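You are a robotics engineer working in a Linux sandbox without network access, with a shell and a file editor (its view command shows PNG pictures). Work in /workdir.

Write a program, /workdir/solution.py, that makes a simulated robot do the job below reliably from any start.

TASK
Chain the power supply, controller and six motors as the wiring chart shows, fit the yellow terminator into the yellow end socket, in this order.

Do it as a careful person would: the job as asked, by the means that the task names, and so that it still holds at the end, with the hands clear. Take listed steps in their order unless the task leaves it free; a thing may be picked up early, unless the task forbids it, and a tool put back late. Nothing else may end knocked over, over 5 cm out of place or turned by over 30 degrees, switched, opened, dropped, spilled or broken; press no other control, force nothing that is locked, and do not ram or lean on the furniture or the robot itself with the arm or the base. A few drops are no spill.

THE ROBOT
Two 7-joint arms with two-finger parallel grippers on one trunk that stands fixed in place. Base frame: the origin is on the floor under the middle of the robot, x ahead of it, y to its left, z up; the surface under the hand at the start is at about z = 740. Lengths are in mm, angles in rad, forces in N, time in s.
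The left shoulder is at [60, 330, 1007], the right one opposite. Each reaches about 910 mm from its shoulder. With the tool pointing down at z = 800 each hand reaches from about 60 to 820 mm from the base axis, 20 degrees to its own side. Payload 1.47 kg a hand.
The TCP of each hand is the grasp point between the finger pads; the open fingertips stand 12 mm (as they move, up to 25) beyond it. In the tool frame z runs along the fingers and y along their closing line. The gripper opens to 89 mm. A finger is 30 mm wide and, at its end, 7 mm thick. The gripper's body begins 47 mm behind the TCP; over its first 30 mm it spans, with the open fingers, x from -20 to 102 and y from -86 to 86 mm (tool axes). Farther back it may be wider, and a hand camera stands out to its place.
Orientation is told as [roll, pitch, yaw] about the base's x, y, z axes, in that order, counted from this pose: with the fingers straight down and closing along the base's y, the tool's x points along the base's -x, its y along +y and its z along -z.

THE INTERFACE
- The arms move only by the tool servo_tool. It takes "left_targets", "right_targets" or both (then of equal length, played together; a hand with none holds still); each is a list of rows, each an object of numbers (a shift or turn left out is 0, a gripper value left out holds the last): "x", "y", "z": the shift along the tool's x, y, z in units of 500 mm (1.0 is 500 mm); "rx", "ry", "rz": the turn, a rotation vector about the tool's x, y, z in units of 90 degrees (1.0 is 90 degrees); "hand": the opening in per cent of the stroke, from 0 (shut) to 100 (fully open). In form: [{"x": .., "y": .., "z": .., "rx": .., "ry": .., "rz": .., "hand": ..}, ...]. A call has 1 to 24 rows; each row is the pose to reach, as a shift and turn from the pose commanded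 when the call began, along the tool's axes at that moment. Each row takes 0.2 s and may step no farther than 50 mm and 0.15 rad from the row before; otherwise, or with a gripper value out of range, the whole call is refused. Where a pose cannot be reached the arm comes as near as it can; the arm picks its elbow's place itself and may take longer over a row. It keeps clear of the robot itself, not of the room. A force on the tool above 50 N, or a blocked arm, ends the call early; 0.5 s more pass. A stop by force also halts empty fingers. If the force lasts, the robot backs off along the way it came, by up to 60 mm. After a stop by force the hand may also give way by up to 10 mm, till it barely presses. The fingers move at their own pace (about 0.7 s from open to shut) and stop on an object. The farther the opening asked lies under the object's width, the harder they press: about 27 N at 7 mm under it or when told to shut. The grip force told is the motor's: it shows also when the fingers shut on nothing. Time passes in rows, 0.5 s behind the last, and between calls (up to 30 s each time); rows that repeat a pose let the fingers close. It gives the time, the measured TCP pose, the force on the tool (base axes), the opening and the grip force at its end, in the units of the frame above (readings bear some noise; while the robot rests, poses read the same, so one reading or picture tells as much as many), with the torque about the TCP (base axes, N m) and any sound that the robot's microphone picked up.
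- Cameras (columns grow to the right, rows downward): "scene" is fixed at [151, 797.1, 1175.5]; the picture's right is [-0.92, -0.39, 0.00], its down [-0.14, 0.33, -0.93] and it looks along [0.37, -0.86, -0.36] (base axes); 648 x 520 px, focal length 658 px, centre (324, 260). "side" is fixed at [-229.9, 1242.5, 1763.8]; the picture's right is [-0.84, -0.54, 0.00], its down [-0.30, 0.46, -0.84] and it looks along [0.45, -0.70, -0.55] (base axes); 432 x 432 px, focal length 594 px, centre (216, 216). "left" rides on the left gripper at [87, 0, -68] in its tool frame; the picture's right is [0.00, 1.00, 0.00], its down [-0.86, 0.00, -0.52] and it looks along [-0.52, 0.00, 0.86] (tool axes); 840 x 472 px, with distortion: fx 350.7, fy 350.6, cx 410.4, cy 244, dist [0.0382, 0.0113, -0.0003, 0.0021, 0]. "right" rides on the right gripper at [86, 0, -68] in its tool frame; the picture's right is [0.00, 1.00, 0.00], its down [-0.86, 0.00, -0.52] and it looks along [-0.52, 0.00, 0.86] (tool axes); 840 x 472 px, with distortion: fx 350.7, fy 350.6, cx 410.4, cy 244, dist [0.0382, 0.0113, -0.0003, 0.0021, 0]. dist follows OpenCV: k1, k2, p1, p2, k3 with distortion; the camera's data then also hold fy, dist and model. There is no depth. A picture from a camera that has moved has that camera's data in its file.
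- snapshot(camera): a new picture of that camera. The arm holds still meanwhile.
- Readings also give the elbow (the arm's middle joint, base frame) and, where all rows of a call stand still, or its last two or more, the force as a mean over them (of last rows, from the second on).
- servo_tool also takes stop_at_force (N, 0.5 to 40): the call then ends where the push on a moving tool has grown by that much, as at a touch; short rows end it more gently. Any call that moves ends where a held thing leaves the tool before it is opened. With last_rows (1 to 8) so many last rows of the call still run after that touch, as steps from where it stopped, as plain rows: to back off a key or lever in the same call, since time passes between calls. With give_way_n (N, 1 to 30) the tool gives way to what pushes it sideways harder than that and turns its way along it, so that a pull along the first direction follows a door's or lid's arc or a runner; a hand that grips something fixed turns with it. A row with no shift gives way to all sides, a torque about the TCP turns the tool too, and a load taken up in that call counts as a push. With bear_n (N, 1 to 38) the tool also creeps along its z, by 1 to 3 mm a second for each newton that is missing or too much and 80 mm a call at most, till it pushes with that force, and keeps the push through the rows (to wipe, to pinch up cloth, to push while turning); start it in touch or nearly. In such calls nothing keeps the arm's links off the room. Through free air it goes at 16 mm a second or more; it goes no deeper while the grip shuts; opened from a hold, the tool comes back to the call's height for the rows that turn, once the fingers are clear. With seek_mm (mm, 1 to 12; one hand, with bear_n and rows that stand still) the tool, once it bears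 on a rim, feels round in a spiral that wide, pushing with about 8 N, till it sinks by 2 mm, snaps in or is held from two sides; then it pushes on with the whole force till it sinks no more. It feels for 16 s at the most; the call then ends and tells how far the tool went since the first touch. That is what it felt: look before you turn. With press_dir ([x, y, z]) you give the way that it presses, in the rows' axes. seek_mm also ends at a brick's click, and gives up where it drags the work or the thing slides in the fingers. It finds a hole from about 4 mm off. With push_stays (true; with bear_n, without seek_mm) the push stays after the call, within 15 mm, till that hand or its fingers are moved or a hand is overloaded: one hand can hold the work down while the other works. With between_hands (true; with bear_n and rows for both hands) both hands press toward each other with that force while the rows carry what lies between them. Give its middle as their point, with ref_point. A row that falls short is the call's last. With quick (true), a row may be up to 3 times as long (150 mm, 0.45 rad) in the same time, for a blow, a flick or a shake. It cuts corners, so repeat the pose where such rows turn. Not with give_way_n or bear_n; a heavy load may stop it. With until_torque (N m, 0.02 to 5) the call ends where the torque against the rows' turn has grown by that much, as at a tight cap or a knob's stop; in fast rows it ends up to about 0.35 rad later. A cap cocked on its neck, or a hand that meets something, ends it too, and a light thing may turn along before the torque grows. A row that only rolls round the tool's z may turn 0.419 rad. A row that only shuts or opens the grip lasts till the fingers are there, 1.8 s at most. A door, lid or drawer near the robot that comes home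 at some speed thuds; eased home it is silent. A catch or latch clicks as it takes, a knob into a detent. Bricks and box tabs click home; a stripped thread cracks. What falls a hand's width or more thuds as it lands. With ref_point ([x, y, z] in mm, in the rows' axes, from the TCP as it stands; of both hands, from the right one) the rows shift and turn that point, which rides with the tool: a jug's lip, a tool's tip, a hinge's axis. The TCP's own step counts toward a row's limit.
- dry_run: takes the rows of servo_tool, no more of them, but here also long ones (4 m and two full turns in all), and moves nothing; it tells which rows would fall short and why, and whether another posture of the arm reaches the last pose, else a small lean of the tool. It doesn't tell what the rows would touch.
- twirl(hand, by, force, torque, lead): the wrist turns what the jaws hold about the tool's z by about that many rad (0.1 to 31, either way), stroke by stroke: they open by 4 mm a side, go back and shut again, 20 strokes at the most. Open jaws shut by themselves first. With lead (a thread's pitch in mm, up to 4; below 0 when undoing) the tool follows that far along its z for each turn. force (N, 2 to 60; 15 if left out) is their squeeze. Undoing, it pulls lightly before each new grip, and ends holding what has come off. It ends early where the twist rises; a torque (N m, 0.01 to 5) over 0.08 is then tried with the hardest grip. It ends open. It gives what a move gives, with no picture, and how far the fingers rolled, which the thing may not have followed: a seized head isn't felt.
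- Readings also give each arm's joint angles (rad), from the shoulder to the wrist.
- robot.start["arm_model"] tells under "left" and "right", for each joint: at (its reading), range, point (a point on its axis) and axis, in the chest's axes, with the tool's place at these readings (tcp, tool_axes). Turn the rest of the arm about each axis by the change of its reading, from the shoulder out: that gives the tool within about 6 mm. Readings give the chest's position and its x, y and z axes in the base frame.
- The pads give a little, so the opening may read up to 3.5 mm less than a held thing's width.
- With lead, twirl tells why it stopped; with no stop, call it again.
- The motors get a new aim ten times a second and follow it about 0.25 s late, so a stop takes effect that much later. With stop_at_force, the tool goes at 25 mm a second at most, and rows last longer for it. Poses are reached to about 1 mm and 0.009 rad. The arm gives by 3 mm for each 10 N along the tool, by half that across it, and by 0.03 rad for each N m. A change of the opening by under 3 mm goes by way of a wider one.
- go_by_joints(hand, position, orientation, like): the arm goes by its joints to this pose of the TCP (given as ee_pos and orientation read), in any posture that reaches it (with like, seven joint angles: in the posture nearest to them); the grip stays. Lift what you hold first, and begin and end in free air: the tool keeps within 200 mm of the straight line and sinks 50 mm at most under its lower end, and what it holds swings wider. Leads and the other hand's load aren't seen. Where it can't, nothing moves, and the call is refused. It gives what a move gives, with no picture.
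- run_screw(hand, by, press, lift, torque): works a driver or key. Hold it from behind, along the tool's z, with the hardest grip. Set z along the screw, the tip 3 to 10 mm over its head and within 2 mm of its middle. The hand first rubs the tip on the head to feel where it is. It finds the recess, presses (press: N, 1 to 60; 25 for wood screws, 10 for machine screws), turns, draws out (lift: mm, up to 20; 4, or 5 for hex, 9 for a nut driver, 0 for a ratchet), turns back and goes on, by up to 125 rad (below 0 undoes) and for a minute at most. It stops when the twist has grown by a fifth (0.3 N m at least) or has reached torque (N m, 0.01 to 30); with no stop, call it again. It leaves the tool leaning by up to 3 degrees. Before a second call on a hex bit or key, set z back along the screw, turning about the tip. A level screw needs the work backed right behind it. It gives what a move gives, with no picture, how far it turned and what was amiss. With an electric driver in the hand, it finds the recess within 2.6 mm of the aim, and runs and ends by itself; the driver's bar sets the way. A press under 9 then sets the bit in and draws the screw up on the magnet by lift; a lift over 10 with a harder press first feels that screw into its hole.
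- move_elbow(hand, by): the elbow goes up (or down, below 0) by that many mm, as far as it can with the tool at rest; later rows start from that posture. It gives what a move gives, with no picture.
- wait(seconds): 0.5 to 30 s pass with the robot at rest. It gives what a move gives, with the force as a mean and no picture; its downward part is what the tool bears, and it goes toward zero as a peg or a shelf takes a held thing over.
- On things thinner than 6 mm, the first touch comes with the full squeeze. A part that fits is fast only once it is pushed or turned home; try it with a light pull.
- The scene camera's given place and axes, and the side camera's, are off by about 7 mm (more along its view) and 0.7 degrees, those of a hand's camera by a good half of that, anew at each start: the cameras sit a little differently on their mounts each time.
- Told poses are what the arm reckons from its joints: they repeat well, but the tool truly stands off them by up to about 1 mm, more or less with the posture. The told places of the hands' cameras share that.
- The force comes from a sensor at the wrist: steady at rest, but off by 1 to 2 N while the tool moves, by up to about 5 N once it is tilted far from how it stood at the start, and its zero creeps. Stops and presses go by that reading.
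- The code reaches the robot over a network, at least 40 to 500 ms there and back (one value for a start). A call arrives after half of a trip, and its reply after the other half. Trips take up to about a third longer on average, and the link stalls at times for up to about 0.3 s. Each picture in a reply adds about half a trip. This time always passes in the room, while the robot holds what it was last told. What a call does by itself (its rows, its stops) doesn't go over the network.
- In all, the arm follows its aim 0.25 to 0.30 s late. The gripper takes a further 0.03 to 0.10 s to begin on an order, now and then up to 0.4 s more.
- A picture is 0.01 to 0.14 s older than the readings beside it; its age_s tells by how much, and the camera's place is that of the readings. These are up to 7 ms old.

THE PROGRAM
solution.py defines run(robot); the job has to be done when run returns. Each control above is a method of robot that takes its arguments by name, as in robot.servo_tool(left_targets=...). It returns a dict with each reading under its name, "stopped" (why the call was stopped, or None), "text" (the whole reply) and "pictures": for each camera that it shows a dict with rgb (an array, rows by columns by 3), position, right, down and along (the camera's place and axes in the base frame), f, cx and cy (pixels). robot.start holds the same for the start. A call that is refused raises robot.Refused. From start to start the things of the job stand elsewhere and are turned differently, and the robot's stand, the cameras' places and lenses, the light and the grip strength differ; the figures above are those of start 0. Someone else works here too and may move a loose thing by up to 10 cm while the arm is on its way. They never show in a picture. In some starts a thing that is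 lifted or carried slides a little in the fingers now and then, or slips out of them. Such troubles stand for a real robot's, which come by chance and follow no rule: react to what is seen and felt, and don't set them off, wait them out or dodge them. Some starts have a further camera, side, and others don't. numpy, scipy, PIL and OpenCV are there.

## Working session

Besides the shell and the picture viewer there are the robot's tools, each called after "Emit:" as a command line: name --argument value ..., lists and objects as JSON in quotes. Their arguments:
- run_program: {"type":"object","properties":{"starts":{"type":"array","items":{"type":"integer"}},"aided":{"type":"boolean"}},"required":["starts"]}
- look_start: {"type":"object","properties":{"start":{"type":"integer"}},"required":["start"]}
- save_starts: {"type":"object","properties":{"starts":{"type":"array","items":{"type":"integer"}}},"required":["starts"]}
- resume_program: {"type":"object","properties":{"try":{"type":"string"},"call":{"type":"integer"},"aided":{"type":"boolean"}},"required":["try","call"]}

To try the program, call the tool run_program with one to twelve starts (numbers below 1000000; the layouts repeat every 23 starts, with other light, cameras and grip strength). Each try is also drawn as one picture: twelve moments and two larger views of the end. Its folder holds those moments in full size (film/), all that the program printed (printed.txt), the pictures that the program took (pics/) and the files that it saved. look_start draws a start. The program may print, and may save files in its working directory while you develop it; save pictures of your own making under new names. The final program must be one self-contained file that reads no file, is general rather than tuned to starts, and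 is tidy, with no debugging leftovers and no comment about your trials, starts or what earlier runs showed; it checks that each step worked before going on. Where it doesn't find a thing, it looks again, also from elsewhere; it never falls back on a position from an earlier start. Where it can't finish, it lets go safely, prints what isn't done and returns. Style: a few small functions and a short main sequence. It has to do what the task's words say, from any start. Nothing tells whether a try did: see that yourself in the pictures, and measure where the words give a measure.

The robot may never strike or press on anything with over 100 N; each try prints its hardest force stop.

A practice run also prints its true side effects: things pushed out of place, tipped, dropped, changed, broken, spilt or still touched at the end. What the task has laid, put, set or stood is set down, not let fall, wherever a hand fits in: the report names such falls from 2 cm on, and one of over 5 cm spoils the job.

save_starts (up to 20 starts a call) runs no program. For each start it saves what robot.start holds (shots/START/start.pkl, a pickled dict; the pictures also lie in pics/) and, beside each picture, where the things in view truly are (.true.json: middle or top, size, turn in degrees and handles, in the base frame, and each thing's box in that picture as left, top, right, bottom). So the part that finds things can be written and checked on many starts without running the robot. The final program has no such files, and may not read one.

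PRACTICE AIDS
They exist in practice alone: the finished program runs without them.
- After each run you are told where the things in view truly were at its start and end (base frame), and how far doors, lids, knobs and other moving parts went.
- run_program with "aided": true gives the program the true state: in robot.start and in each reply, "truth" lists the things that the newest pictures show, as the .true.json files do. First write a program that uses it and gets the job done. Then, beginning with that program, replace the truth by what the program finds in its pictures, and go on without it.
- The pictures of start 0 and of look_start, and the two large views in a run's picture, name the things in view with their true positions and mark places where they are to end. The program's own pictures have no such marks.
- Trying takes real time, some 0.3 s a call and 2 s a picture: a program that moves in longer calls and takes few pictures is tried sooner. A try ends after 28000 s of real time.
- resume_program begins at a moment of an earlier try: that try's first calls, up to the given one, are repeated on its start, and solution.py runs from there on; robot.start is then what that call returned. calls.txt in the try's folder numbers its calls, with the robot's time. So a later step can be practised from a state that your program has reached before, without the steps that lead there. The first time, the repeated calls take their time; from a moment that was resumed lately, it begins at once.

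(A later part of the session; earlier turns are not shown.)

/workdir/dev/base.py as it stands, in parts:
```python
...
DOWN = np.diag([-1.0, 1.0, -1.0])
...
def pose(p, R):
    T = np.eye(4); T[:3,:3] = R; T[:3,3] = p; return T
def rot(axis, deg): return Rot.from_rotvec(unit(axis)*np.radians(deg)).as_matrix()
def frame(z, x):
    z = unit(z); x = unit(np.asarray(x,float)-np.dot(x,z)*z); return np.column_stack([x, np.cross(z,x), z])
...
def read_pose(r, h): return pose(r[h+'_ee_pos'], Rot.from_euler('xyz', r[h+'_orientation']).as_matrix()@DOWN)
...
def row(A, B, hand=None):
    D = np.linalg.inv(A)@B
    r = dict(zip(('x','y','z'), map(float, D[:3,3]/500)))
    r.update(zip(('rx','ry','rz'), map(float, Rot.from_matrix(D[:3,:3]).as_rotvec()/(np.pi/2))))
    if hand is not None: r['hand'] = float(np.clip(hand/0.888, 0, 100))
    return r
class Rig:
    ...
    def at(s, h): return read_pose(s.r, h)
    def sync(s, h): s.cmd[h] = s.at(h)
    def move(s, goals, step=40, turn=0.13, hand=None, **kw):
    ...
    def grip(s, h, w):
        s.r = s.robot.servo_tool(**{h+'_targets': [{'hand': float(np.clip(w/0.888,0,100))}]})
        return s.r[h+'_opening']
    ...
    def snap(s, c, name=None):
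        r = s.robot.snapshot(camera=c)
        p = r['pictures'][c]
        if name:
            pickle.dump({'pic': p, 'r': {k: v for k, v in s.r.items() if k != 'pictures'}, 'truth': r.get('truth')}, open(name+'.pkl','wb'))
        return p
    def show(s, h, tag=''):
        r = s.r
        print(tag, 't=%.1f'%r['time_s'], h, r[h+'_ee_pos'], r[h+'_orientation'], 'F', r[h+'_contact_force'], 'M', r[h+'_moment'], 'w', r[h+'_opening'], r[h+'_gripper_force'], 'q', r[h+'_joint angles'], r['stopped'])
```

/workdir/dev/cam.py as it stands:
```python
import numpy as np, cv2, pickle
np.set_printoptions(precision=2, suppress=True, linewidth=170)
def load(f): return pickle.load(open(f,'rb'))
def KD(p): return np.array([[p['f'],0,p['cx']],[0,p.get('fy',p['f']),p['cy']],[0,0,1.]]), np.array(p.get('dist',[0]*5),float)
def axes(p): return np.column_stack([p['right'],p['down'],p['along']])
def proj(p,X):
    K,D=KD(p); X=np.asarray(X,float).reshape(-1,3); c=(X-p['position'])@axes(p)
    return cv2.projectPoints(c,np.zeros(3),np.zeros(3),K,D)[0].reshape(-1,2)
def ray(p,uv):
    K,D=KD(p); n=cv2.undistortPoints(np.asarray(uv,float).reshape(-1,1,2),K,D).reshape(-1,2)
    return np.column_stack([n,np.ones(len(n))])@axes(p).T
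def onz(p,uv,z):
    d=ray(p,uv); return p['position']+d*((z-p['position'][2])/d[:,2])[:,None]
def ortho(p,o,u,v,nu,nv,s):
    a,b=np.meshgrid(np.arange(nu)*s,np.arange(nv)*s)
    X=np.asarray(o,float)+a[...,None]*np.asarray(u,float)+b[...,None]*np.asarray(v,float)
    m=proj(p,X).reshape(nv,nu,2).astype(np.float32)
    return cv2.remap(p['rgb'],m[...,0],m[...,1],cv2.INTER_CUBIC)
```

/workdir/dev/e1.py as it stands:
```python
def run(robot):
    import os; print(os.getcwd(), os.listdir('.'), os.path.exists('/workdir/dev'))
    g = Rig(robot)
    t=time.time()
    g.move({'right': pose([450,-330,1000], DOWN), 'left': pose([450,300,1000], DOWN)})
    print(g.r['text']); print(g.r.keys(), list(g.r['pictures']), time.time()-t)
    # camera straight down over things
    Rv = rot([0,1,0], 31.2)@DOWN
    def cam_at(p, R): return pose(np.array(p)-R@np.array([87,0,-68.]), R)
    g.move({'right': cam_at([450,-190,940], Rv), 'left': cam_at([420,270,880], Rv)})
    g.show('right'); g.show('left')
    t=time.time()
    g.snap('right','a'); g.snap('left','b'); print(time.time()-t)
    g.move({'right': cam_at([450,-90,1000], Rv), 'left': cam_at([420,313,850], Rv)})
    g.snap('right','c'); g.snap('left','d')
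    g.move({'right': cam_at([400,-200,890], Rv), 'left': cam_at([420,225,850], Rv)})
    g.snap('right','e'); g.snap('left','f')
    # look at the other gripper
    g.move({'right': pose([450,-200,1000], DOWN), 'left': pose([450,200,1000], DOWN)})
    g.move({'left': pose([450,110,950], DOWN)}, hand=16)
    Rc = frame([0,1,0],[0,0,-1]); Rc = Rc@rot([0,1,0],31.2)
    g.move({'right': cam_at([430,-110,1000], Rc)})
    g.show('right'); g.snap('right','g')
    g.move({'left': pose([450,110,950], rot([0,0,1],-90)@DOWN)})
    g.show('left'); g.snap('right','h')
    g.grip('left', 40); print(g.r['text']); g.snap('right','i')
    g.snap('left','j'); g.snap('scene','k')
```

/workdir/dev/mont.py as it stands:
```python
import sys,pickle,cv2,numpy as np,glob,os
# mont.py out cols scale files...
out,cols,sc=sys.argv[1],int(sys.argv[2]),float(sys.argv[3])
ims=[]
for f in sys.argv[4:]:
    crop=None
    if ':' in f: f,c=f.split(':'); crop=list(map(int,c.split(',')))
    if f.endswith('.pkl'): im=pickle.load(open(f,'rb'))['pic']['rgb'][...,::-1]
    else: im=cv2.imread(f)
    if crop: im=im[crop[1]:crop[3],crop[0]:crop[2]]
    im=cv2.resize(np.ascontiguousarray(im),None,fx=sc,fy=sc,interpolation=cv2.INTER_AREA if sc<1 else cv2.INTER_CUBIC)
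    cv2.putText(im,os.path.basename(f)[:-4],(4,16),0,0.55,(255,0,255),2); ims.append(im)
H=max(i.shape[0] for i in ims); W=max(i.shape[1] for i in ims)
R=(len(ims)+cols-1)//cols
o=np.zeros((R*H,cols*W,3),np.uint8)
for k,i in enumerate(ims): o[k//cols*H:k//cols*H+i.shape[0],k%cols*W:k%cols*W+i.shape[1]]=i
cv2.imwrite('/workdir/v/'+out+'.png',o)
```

View /workdir/v/m.png

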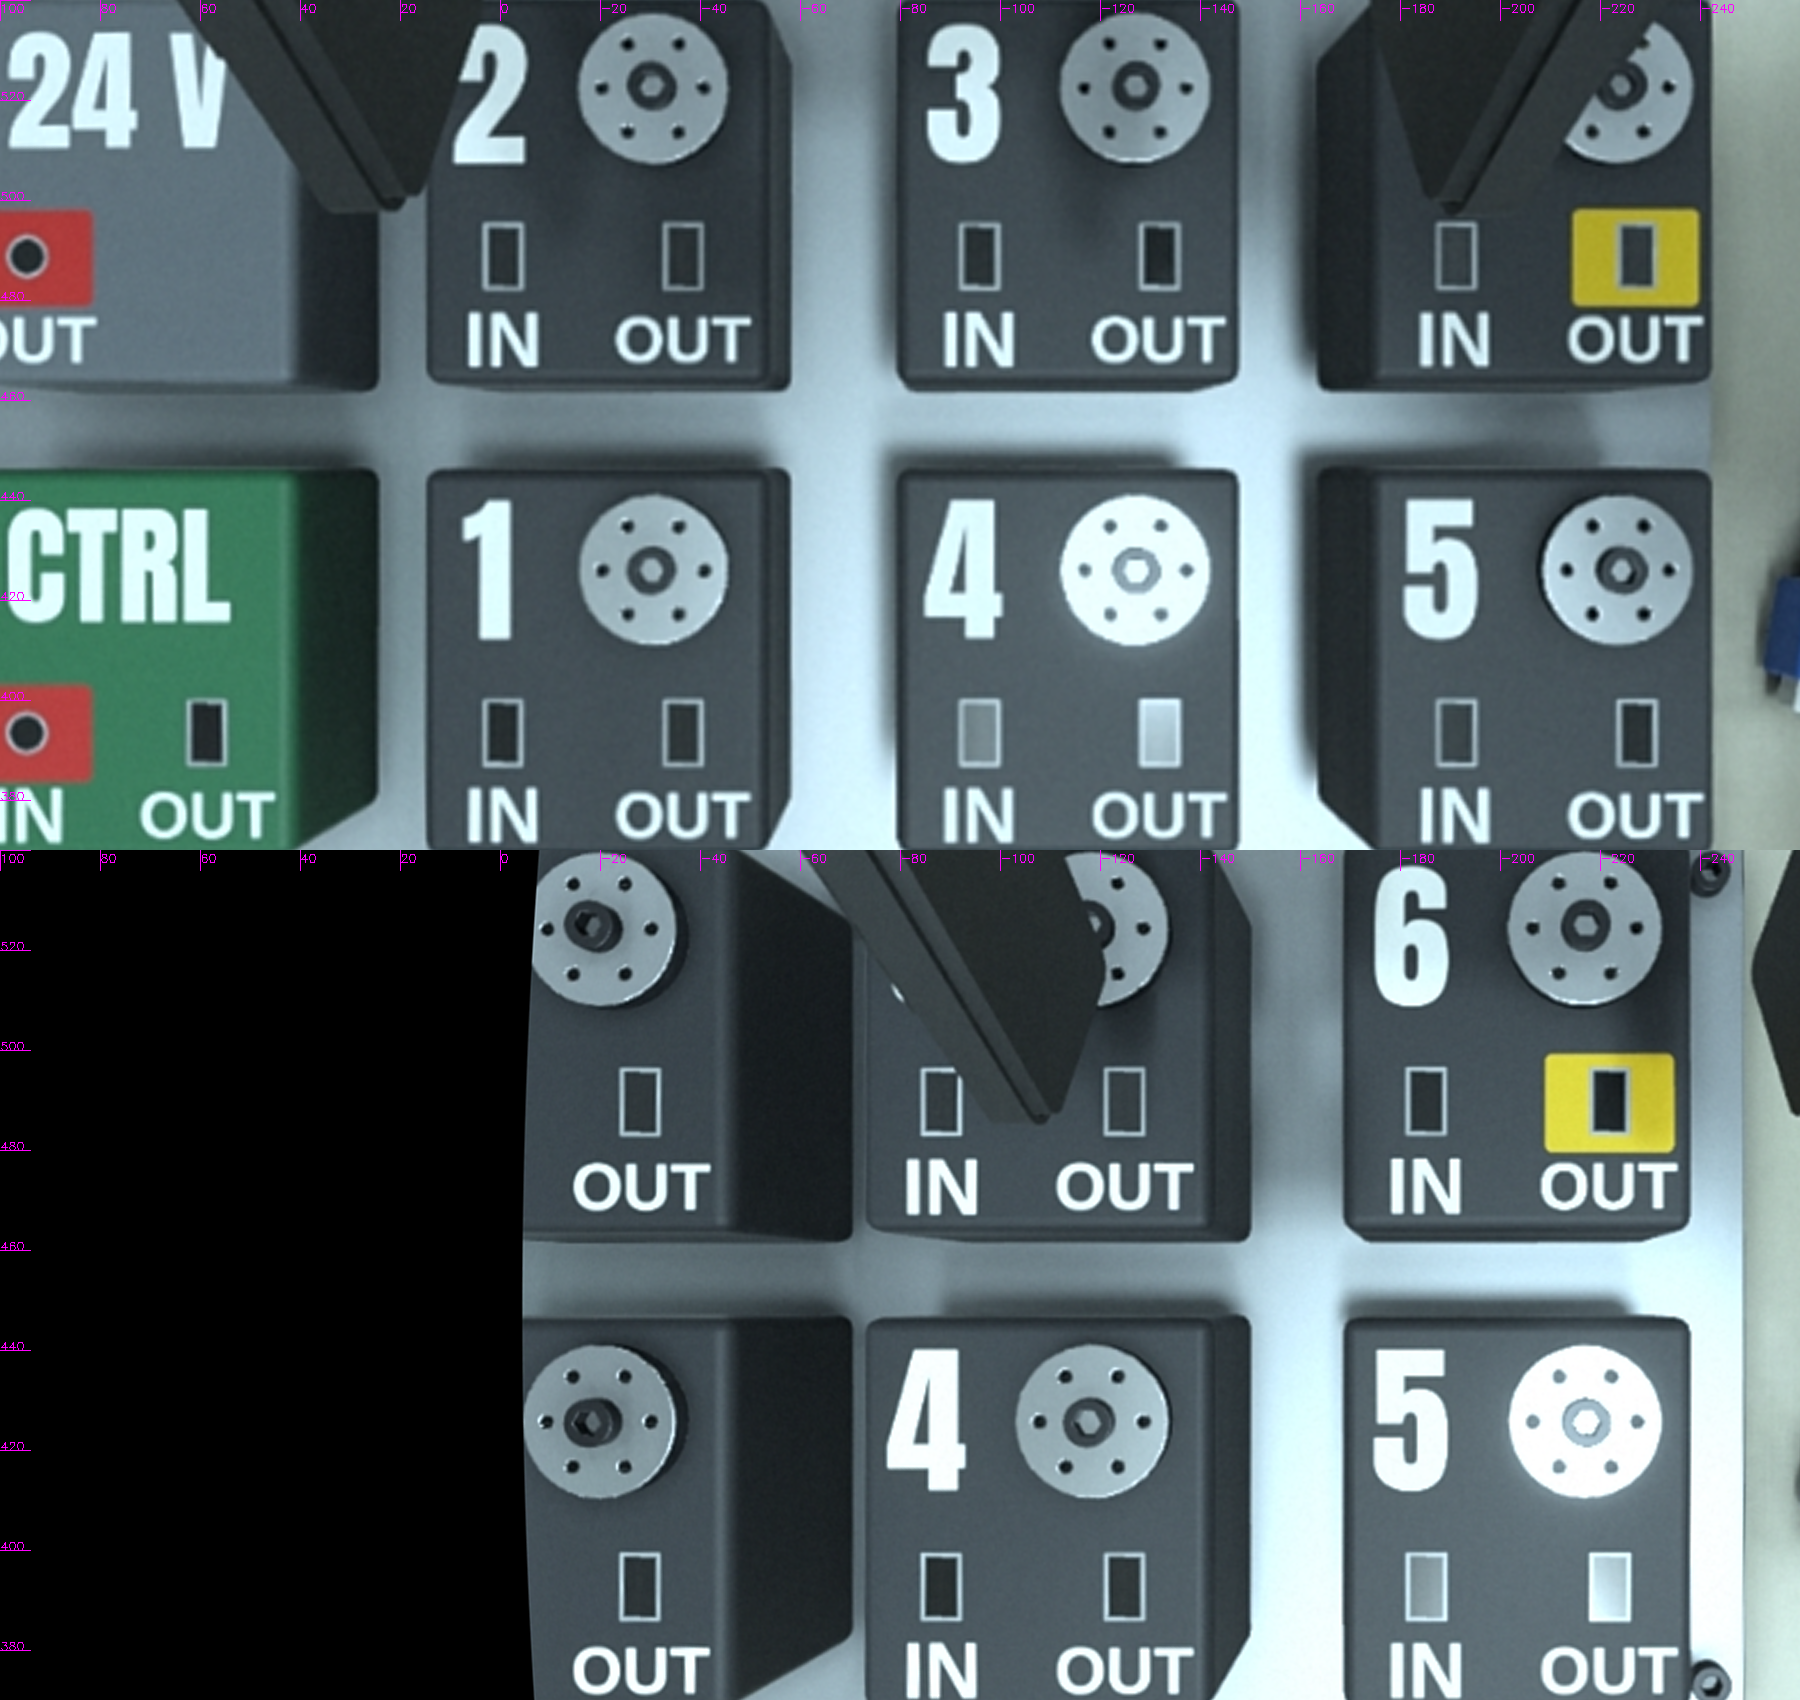

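```bash
cd /workdir/runs/003_start0; cat > /tmp/t.py <<'EOF'
import sys; sys.path.insert(0,'/workdir/dev')
from cam import *
from base import *
o=[]
for n,u,off in (('g',0,-8),('h',1,-15)):
    d=load(n+'.pkl'); p=d['pic']; T=read_pose(d['r'],'left')
    R=T[:3,:3]; ax=R[:,u]; other=R[:,1-u]; sg=np.sign(other@(p['position']-T[:3,3]))
    org=T[:3,3]-ax*110+R[:,2]*40+other*sg*(14 if u==0 else 0)
    im=ortho(p,org,ax,-R[:,2],880,1000,0.25)
    im=(255*(im/255.)**0.6).astype(np.uint8)
    for k in range(0,880,40): cv2.putText(im,str(-110+k//4),(k,12),0,0.35,(255,0,255),1); cv2.line(im,(k,0),(k,1000 if k%80==40 else 20),(255,0,255))
    for k in range(0,1000,40): cv2.putText(im,str(40-k//4),(0,k),0,0.4,(255,0,255),1); cv2.line(im,(0,k),(880 if k%80==0 else 30,k),(255,0,255))
    o.append(im)
cv2.imwrite('/workdir/v/m2.png',np.hstack(o)[...,::-1])
EOF
python3 /tmp/t.py
```

```text
(no output)
```

View /workdir/v/m2.png

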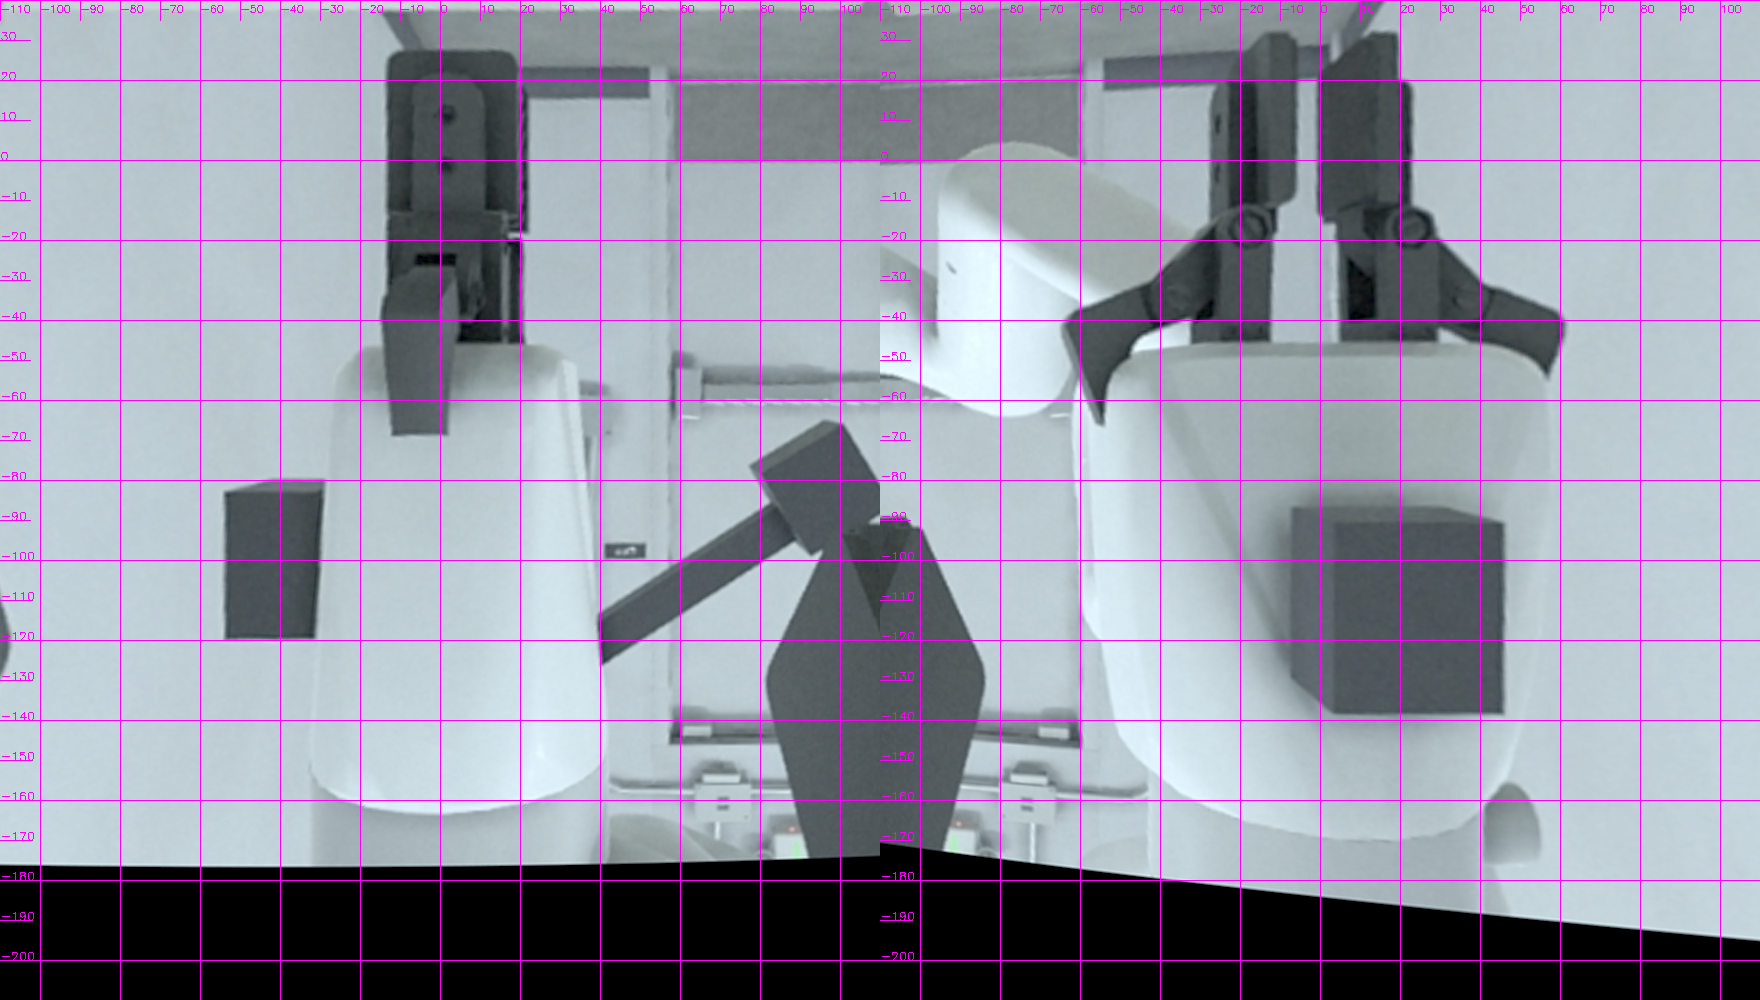

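```bash
cd /workdir/dev; cat >> base.py <<'EOF'
CAM = np.array([87,0,-68.])
def cam_pose(p, target, xdir):
    """hand pose whose camera is at p and looks at target; xdir: roughly the picture's up"""
    C = frame(np.asarray(target,float)-p, xdir)
    R = C@rot([0,1,0],31.2)
    return pose(np.asarray(p,float)-R@CAM, R)
def plug_in_tool(alpha=64, back=14.5, up=5.0):
    """plug frame (origin: centre of the body's front face, z: toward the tip, y: width, x: up when lying) in the tool frame"""
    a = np.radians(alpha)
    zt = np.array([np.cos(a),0,np.sin(a)]); xt = np.array([np.sin(a),0,-np.cos(a)])
    return pose(np.array([-15,0,25.])+zt*back+xt*up, frame(zt, xt))
EOF
cat > e2.py <<'EOF'
def run(robot):
    g = Rig(robot)
    H = plug_in_tool(); Hi = np.linalg.inv(H)
    u = np.array([np.cos(np.radians(17)), np.sin(np.radians(17)), 0])
    P = pose(np.array([632,291,746.])+u*10.5, frame(u,[0,0,1]))
    G = P@Hi
    up = lambda T, d: pose(T[:3,3]+np.array(d if np.ndim(d) else [0,0,d]), T[:3,:3])
    g.move({'left': pose([480,250,950], rot([0,0,1],100)@DOWN)})
    g.move({'left': pose([500,250,900], rot([0,0,1],197)@DOWN)}, hand=30)
    g.move({'left': up(G, 60)}); g.show('left'); g.snap('left','a')
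    g.move({'left': up(G, 10)}); g.show('left')
    g.move({'left': up(G, 2)}, stop_at_force=3); g.show('left'); g.snap('left','b')
    g.grip('left', 17); g.show('left')
    g.move({'left': up(G, -4)}, stop_at_force=2, step=1); g.show('left','touch')
    z = g.at('left')[2,3]-G[2,3]; print('dz', z)
    g.move({'left': up(G, z+1)}); g.show('left')
    g.grip('left', 0); g.show('left'); g.snap('left','c'); g.snap('scene','d')
    g.move({'left': up(G, 60)}); g.show('left'); g.snap('left','e'); g.snap('scene','f')
    V = pose([500,230,1000], frame([0,0,-1],[1,0,0]))@Hi
    g.move({'left': up(G, [-100,-30,150])}); g.snap('scene','g')
    g.move({'left': V}); g.show('left'); g.snap('scene','h')
    S = pose([397,48,785], frame([0,0,-1],[0,-1,0]))@Hi
    g.move({'left': up(S,[0,150,220])}); g.show('left'); g.snap('scene','i'); g.snap('left','j')
    g.move({'left': up(S,[0,0,200])}); g.snap('scene','k')
    g.move({'left': up(S,[0,0,40])}); g.show('left'); g.snap('scene','l'); g.snap('left','m')
    g.move({'left': up(S,[0,0,12])}); g.show('left'); g.snap('left','n')
    for i in range(12):
        g.move({'left': up(S,[0,0,10-i*1.5])}); g.show('left', 'in%d'%i)
        if 'sound' in g.r['text'] or 'click' in g.r['text']: print(g.r['text'])
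        if g.r['left_contact_force'][2] > 20: break
    g.snap('left','o')
EOF
cat base.py e2.py > ../solution.py
```

```text
(no output)
```

Emit:
run_program --starts '[0]'

```text
start 0: the program ran to its end; ended at 39 s after 43 calls; force stops 0; side effects: bus lead2 b is still touched; picture: runs/004_start0/film.png
truly, at the start (base frame, mm): red lead middle [529.0, 323.0, 743.0]; red plug middle [417.0, 313.0, 746.0], turned -85.0 degrees; red plug middle [641.0, 333.0, 746.0], turned -85.0 degrees; blue lead middle [383.0, 193.0, 743.0]; blue plug middle [286.0, 248.0, 746.0], turned -120.0 degrees; blue plug middle [478.0, 134.0, 746.0], turned -124.0 degrees; blue lead middle [526.0, 259.0, 743.0]; blue plug middle [419.0, 225.0, 746.0], turned -73.0 degrees; blue plug middle [632.0, 291.0, 746.0], turned -73.0 degrees; blue lead middle [477.0, 160.0, 743.0]; blue plug middle [369.0, 179.0, 746.0], turned -110.0 degrees; blue plug middle [588.0, 164.0, 746.0], turned -82.0 degrees; blue lead middle [520.0, -308.0, 743.0]; blue plug middle [411.0, -285.0, 746.0], turned -100.0 degrees; blue plug middle [630.0, -329.0, 746.0], turned -97.0 degrees; blue lead middle [531.0, -311.0, 744.0]
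truly, at the end (base frame, mm): red lead middle [529.0, 323.0, 743.0]; red plug middle [417.0, 313.0, 746.0], turned -85.0 degrees; red plug middle [641.0, 333.0, 746.0], turned -85.0 degrees; blue lead middle [383.0, 194.0, 743.0]; blue plug middle [286.0, 248.0, 746.0], turned -120.0 degrees; blue plug middle [478.0, 135.0, 746.0], turned -125.0 degrees; blue lead middle [399.0, 118.0, 822.0]; blue plug middle [396.0, 172.0, 759.0], turned 176.0 degrees; blue plug middle [397.0, 48.0, 794.0], turned -180.0 degrees; blue lead middle [477.0, 162.0, 743.0]; blue plug middle [369.0, 183.0, 746.0], turned -105.0 degrees; blue plug middle [588.0, 164.0, 746.0], turned -82.0 degrees; blue lead middle [520.0, -308.0, 743.0]; blue plug middle [411.0, -285.0, 746.0], turned -100.0 degrees; blue plug middle [630.0, -329.0, 746.0], turned -97.0 degrees; blue lead middle [531.0, -311.0, 744.0]
right_gripper_force: 0.0
right_joint angles: [1.035, -0.682, -0.721, 2.171, -0.431, 1.525, -2.683]
right_elbow: [10.9, -480.0, 1259.1]
left joints allow a turn about the tool's z of: [2.618, -4.538]
chest position: [-0.2, 0.1, 1006.9]
chest axes: [[1.0, 0.0, 0.0002], [0.0, 1.0, -0.0001], [-0.0002, 0.0001, 1.0]]
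in9 t=37.8 left [397.2, 28.0, 815.7] [0.0, -0.463, 1.576] F [-2.8, 4.5, 8.3] M [0.3, 0.14, 0.08] w 16.0 27.0 q [0.86, 0.417, 0.007, 1.939, -0.319, 1.169, -0.515] None
OFF left [-0.99 -0.1  -3.53] [-0.   -0.01 -0.  ]
time_s: 38.6
left_ee_pos: [397.1, 27.9, 814.0]
left_orientation: [0.0, -0.461, 1.576]
left_contact_force: [-2.3, 4.7, 7.8]
left_moment: [0.3, 0.12, 0.06]
left_opening: 16.0
left_gripper_force: 26.6
left_joint angles: [0.859, 0.419, 0.007, 1.943, -0.321, 1.164, -0.515]
left_elbow: [169.0, 202.9, 1252.9]
right_ee_pos: [403.0, -323.4, 1066.8]
right_orientation: [-0.002, 0.0, 0.0]
right_contact_force: [0.0, 0.3, -0.3]
right_moment: [-0.04, -0.01, 0.0]
right_opening: 88.8
right_gripper_force: 0.1
right_joint angles: [1.035, -0.682, -0.721, 2.171, -0.431, 1.525, -2.683]
right_elbow: [10.9, -480.0, 1259.1]
left joints allow a turn about the tool's z of: [2.618, -4.538]
chest position: [-0.1, 0.1, 1006.9]
chest axes: [[1.0, 0.0, 0.0001], [0.0, 1.0, -0.0001], [-0.0001, 0.0001, 1.0]]
heard: snap
in10 t=38.6 left [397.1, 27.9, 814.0] [0.0, -0.461, 1.576] F [-2.3, 4.7, 7.8] M [0.3, 0.12, 0.06] w 16.0 26.6 q [0.859, 0.419, 0.007, 1.943, -0.321, 1.164, -0.515] None
OFF left [-1.56 -0.2  -4.7 ] [-0.   -0.01 -0.  ]
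time_s: 39.4
left_ee_pos: [397.2, 27.9, 813.8]
left_orientation: [0.0, -0.462, 1.576]
left_contact_force: [-2.8, 5.0, 10.5]
left_moment: [0.36, 0.18, 0.07]
left_opening: 16.0
left_gripper_force: 26.6
left_joint angles: [0.859, 0.421, 0.007, 1.941, -0.319, 1.164, -0.515]
left_elbow: [169.0, 202.9, 1252.9]
right_ee_pos: [402.9, -323.4, 1066.8]
right_orientation: [-0.002, 0.0, 0.0]
right_contact_force: [0.0, 0.1, -0.2]
right_moment: [-0.01, 0.0, 0.0]
right_opening: 88.8
right_gripper_force: 0.2
right_joint angles: [1.035, -0.682, -0.721, 2.171, -0.431, 1.525, -2.683]
right_elbow: [10.9, -480.0, 1259.1]
left joints allow a turn about the tool's z of: [2.618, -4.538]
chest position: [-0.2, 0.1, 1006.9]
chest axes: [[1.0, 0.0, 0.0002], [0.0, 1.0, -0.0001], [-0.0002, 0.0001, 1.0]]
in11 t=39.4 left [397.2, 27.9, 813.8] [0.0, -0.462, 1.576] F [-2.8, 5.0, 10.5] M [0.36, 0.18, 0.07] w 16.0 26.6 q [0.859, 0.421, 0.007, 1.941, -0.319, 1.164, -0.515] None
```

```bash
cd /workdir/runs/004_start0; grep -E " t=|^dz|heard|STOP" printed.txt | sed 's/ q \[.*\]//' ; python3 /workdir/dev/mont.py m 3 0.75 [a-o].pkl
```

```text
 t=9.3 left [612.9, 284.8, 825.8] [-0.002, 1.117, -2.85] F [0.2, -0.1, 0.6] M [-0.02, 0.06, -0.02] w 29.5 0.2 None
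 t=10.3 left [612.5, 285.3, 776.3] [-0.007, 1.119, -2.853] F [0.2, -0.1, 0.6] M [-0.03, 0.07, -0.02] w 29.5 0.1 None
 t=11.3 left [612.4, 285.0, 767.1] [-0.007, 1.117, -2.853] F [0.1, 0.0, 0.5] M [-0.03, 0.05, -0.03] w 29.5 0.1 None
 t=12.3 left [612.4, 285.1, 767.1] [-0.009, 1.117, -2.853] F [-0.1, 0.0, 0.7] M [-0.02, 0.05, -0.03] w 16.8 0.0 None
STOP stopped in row 5 (left hand): the force on the tool changed by as much as was asked; the commanded pose now lies on the row's line, as far along as the tool got
touch t=13.9 left [612.6, 285.2, 764.4] [-0.007, 1.117, -2.853] F [0.2, 0.1, 1.0] M [-0.04, 0.08, -0.03] w 16.8 0.1 stopped in row 5 (left hand): the force on the tool changed by as much as was asked; the commanded pose now lies on the row's line, as far along as the tool got
dz -1.0411893642144605
 t=14.9 left [612.7, 285.4, 765.2] [0.012, 1.119, -2.836] F [-0.7, 0.0, 0.2] M [0.0, -0.03, -0.06] w 16.8 0.2 None
 t=15.9 left [612.6, 285.2, 765.2] [0.012, 1.119, -2.836] F [0.0, -0.2, 0.7] M [-0.01, 0.06, -0.01] w 16.0 26.7 None
 t=17.2 left [613.0, 285.3, 825.4] [0.011, 1.117, -2.836] F [0.0, 0.0, 0.1] M [-0.01, 0.01, -0.03] w 16.0 26.5 None
 t=22.1 left [519.0, 229.7, 1031.1] [0.006, -0.454, -3.138] F [0.2, 0.1, -0.6] M [0.01, 0.05, 0.03] w 16.0 26.7 None
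 t=25.5 left [396.9, 178.7, 1035.4] [-0.002, -0.452, 1.573] F [0.4, 0.1, 0.0] M [-0.04, 0.06, 0.02] w 16.0 26.6 None
 t=28.9 left [397.3, 28.1, 856.1] [-0.002, -0.45, 1.574] F [0.3, 0.0, 0.6] M [-0.05, 0.04, 0.01] w 16.0 27.0 None
 t=29.8 left [397.9, 27.7, 827.7] [-0.003, -0.452, 1.576] F [0.0, 0.0, 0.4] M [-0.04, -0.01, 0.0] w 16.0 26.8 None
in0 t=30.7 left [397.8, 28.1, 825.6] [-0.002, -0.452, 1.574] F [0.4, 0.0, 0.4] M [-0.03, 0.05, 0.02] w 16.0 26.5 None
in1 t=31.5 left [397.7, 28.3, 824.7] [-0.002, -0.452, 1.574] F [0.4, -0.1, 0.4] M [-0.02, 0.04, 0.02] w 16.0 26.9 None
in2 t=32.3 left [397.7, 28.0, 822.5] [-0.002, -0.452, 1.574] F [0.0, -0.3, 0.4] M [0.0, 0.0, 0.0] w 16.0 27.0 None
in3 t=33.0 left [397.8, 28.4, 821.5] [-0.002, -0.452, 1.574] F [0.3, 0.7, 0.8] M [0.01, 0.04, 0.01] w 16.0 26.7 None
in4 t=33.8 left [398.0, 28.2, 820.5] [-0.002, -0.455, 1.576] F [0.0, 2.1, 1.5] M [0.08, 0.04, 0.02] w 16.0 26.8 None
in5 t=34.6 left [397.5, 28.3, 820.0] [-0.006, -0.456, 1.576] F [0.5, 2.6, 3.9] M [0.14, -0.01, -0.01] w 16.0 27.2 None
in6 t=35.4 left [397.7, 28.1, 819.6] [-0.002, -0.461, 1.576] F [-1.9, 4.1, 7.8] M [0.25, 0.07, 0.04] w 16.0 27.0 None
in7 t=36.2 left [397.8, 28.2, 819.6] [-0.002, -0.461, 1.576] F [-2.1, 3.7, 9.8] M [0.29, 0.1, 0.06] w 16.0 27.1 None
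in8 t=37.0 left [397.7, 28.0, 819.2] [0.0, -0.464, 1.578] F [-3.2, 5.3, 12.4] M [0.39, 0.17, 0.11] w 16.0 27.0 None
in9 t=37.8 left [397.2, 28.0, 815.7] [0.0, -0.463, 1.576] F [-2.8, 4.5, 8.3] M [0.3, 0.14, 0.08] w 16.0 27.0 None
heard: snap
in10 t=38.6 left [397.1, 27.9, 814.0] [0.0, -0.461, 1.576] F [-2.3, 4.7, 7.8] M [0.3, 0.12, 0.06] w 16.0 26.6 None
in11 t=39.4 left [397.2, 27.9, 813.8] [0.0, -0.462, 1.576] F [-2.8, 5.0, 10.5] M [0.36, 0.18, 0.07] w 16.0 26.6 None
```

View /workdir/v/m.png

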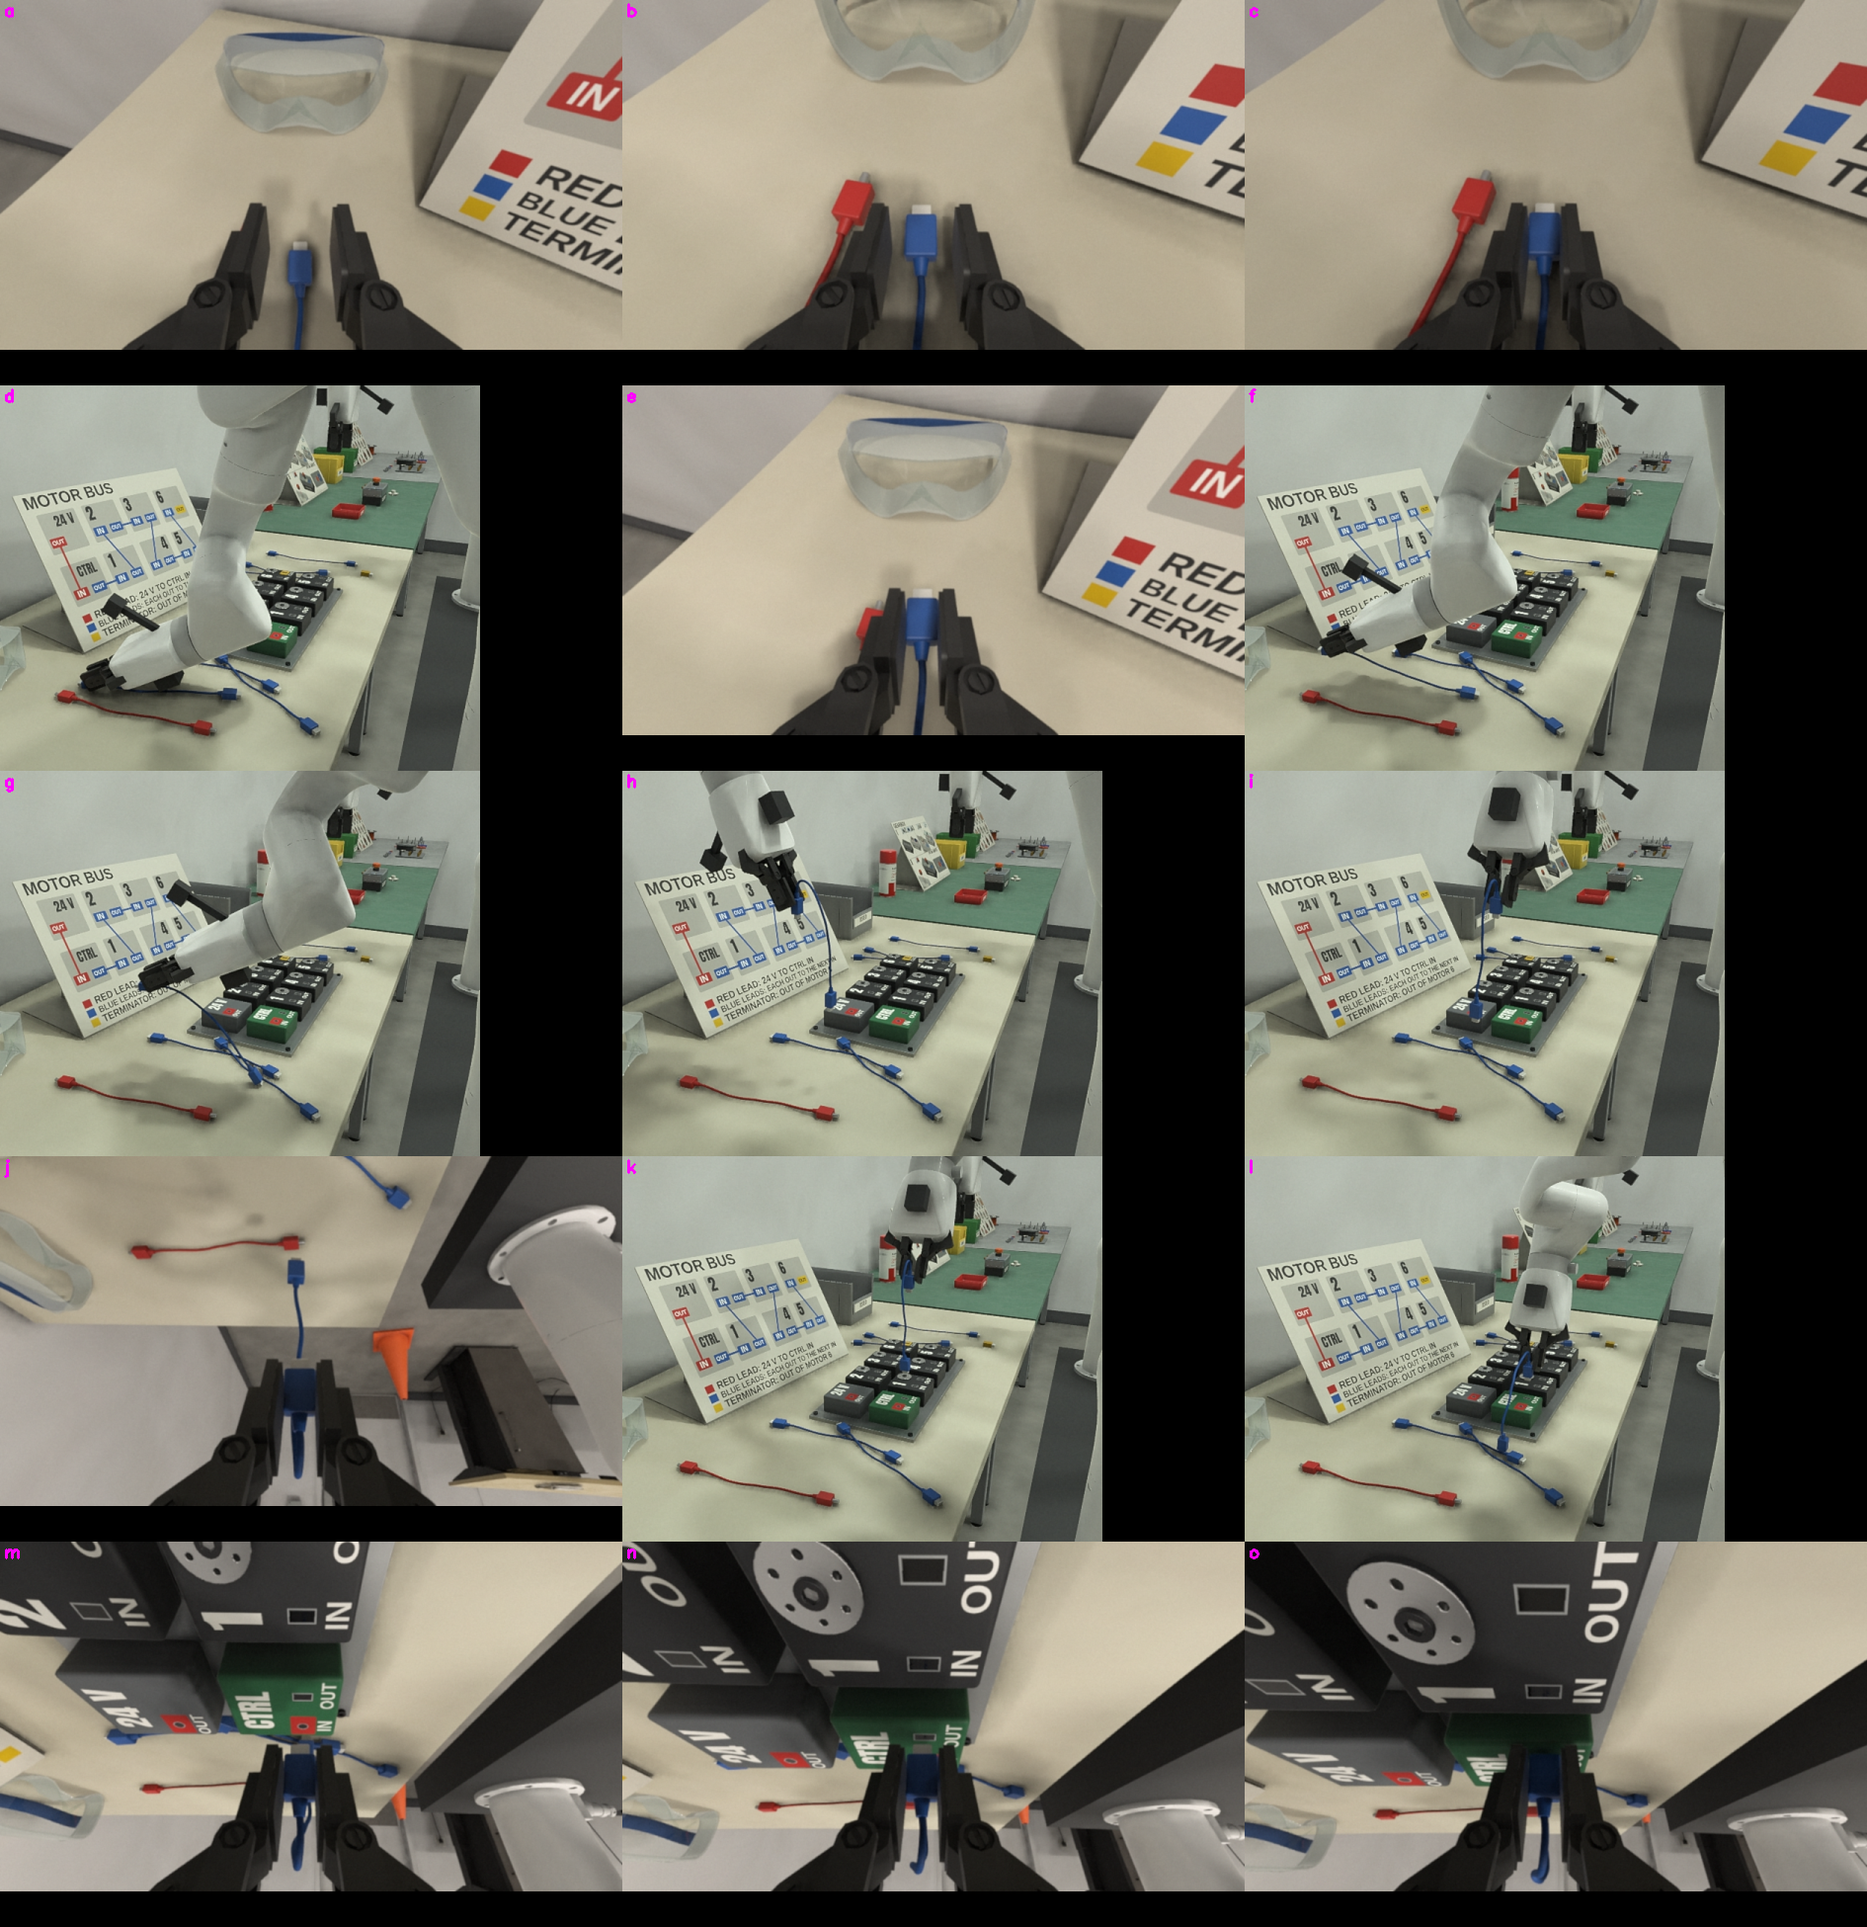

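```bash
cd /workdir/dev; sed -n 22,32p ../runs/004_start0/calls.txt; python3 - <<'EOF'
import pickle,numpy as np,sys
sys.path.insert(0,'/workdir/dev')
from base import *
from cam import axes
for i in range(23):
    s=pickle.load(open(f'/workdir/shots/{i}/start.pkl','rb'))
    o=[]
    for h in ('left','right'):
        p=s['pictures'][h]; T=read_pose(s,h)
        o.append((T[:3,:3].T@(p['position']-T[:3,3])).round(0)); o.append(T[:3,:3].T@p['along']); o.append(p['f'])
    print(i,*o, p['rgb'].shape)
EOF
cat > e3.py <<'EOF'
def run(robot):
    g = Rig(robot)
    H = plug_in_tool(); Hi = np.linalg.inv(H)
    up = lambda T, d: pose(T[:3,3]+np.array(d if np.ndim(d) else [0,0,d]), T[:3,:3])
    S = pose([397,48,785], frame([0,0,-1],[0,-1,0]))@Hi
    def heard(): return [l for l in g.r['text'].split('\n') if l.startswith('heard')]
    def rel(): return g.at('left')[:3,3]-S[:3,3]
    import builtins
    for off in [(0,0),(-0.7,0.5),(0,1.5),(0,-1.5),(1.5,0),(-2,0),(0,2.5),(0,-2.5),(3,0),(-3.5,0),(2,3)]:
        g.move({'left': up(S,[off[0],off[1],10])})
        p0 = rel()
        d = list(map(float, S[:3,:3].T@np.array([0,0,-1.])))
        t = g.r['time_s']
        g.r = robot.servo_tool(left_targets=[{}]*4, bear_n=18, press_dir=d, seek_mm=5)
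        print('>>', off, p0, '->', rel(), g.r['left_contact_force'], heard(), '%.1fs'%(g.r['time_s']-t), g.r['stopped'])
        print('>>   ', [l for l in g.r['text'].split('\n') if not l.startswith(('left_','right_','chest','time','left joints'))])
        g.sync('left'); A = pose(g.cmd['left'][:3,3], S[:3,:3])
        fs=[]
        for k in (2,4,6,8,11,14):
            g.r = robot.servo_tool(left_targets=[row(g.cmd['left'], up(A,k))]); g.cmd['left']=up(A,k)
            fs.append((round(rel()[2],1), g.r['left_contact_force'][2], heard()))
            if off!=(0,0) and off!=(0,1.5) and k==2:
                g.move({'left': up(A,14)}, step=4); break
        print('>>   pull', [(float(a),b,c) for a,b,c in fs])
    g.snap('left','a')
EOF
cat base.py e3.py > ../solution.py
```

```text
22 25.6 s snapshot
23 25.7 s snapshot
24 27.2 s servo_tool
25 27.3 s snapshot
26 28.9 s servo_tool
27 28.9 s snapshot
28 29.0 s snapshot
29 29.8 s servo_tool
30 29.9 s snapshot
31 30.7 s servo_tool
32 31.5 s servo_tool
0 [ 87.   0. -68.] [-0.52  0.    0.86] 350.7 [ 87.   1. -67.] [-0.52  0.    0.86] 350.7 (472, 840, 3)
1 [ 86.   0. -68.] [-0.52 -0.    0.86] 350.7 [ 86.   1. -67.] [-0.52 -0.    0.86] 350.7 (472, 840, 3)
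2 [ 87.   0. -68.] [-0.51 -0.    0.86] 350.7 [ 88.  -0. -67.] [-0.52  0.    0.86] 350.7 (472, 840, 3)
3 [ 87.  -0. -67.] [-0.52  0.    0.86] 350.7 [ 87.  -0. -67.] [-0.52  0.    0.86] 350.7 (472, 840, 3)
4 [ 86.   1. -68.] [-0.52 -0.    0.86] 350.7 [ 86.   1. -67.] [-0.52  0.    0.86] 350.7 (472, 840, 3)
5 [ 88.  -0. -68.] [-0.52  0.    0.86] 350.7 [ 87.  -1. -67.] [-0.52 -0.    0.86] 350.7 (472, 840, 3)
6 [ 87.   0. -68.] [-0.52  0.    0.86] 350.7 [ 87.   0. -67.] [-0.52  0.    0.86] 350.7 (472, 840, 3)
7 [ 86.  -1. -68.] [-0.52 -0.    0.86] 350.7 [ 86.  -1. -67.] [-0.52 -0.    0.86] 350.7 (472, 840, 3)
8 [ 87.   0. -68.] [-0.52  0.    0.86] 350.7 [ 87.   0. -67.] [-0.52  0.    0.86] 350.7 (472, 840, 3)
9 [ 87.   1. -68.] [-0.52 -0.    0.86] 350.7 [ 87.   0. -67.] [-0.52  0.    0.86] 350.7 (472, 840, 3)
10 [ 86.   0. -68.] [-0.52 -0.    0.86] 350.7 [ 86.   1. -67.] [-0.52 -0.    0.86] 350.7 (472, 840, 3)
11 [ 87.   0. -68.] [-0.52  0.    0.86] 350.7 [ 87.  -0. -67.] [-0.52  0.    0.85] 350.7 (472, 840, 3)
12 [ 87.  -0. -68.] [-0.52 -0.    0.86] 350.7 [ 87.  -0. -67.] [-0.52 -0.    0.86] 350.7 (472, 840, 3)
13 [ 87.   0. -68.] [-0.52  0.    0.86] 350.7 [ 87.  -0. -67.] [-0.52  0.    0.86] 350.7 (472, 840, 3)
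14 [ 86.   1. -68.] [-0.52 -0.    0.86] 350.7 [ 87.   1. -67.] [-0.52  0.    0.86] 350.7 (472, 840, 3)
15 [ 87.  -1. -68.] [-0.52  0.    0.85] 350.7 [ 86.  -0. -67.] [-0.52  0.    0.86] 350.7 (472, 840, 3)
16 [ 87.   0. -68.] [-0.52 -0.    0.86] 350.7 [ 87.  -0. -67.] [-0.52 -0.    0.86] 350.7 (472, 840, 3)
17 [ 87.  -0. -68.] [-0.52 -0.    0.86] 350.7 [ 87.  -0. -67.] [-0.52 -0.    0.86] 350.7 (472, 840, 3)
18 [ 87.   0. -68.] [-0.52 -0.    0.86] 350.7 [ 87.   0. -67.] [-0.52 -0.    0.86] 350.7 (472, 840, 3)
19 [ 86.   1. -68.] [-0.52 -0.    0.86] 350.7 [ 87.   1. -67.] [-0.52  0.    0.86] 350.7 (472, 840, 3)
20 [ 87.   0. -68.] [-0.52  0.    0.86] 350.7 [ 87.  -1. -67.] [-0.52  0.    0.86] 350.7 (472, 840, 3)
21 [ 86.  -0. -68.] [-0.52 -0.    0.85] 350.7 [ 86.   1. -67.] [-0.52 -0.    0.85] 350.7 (472, 840, 3)
22 [ 86.  -0. -68.] [-0.52 -0.    0.86] 350.7 [ 86.   0. -67.] [-0.52 -0.    0.86] 350.7 (472, 840, 3)
```

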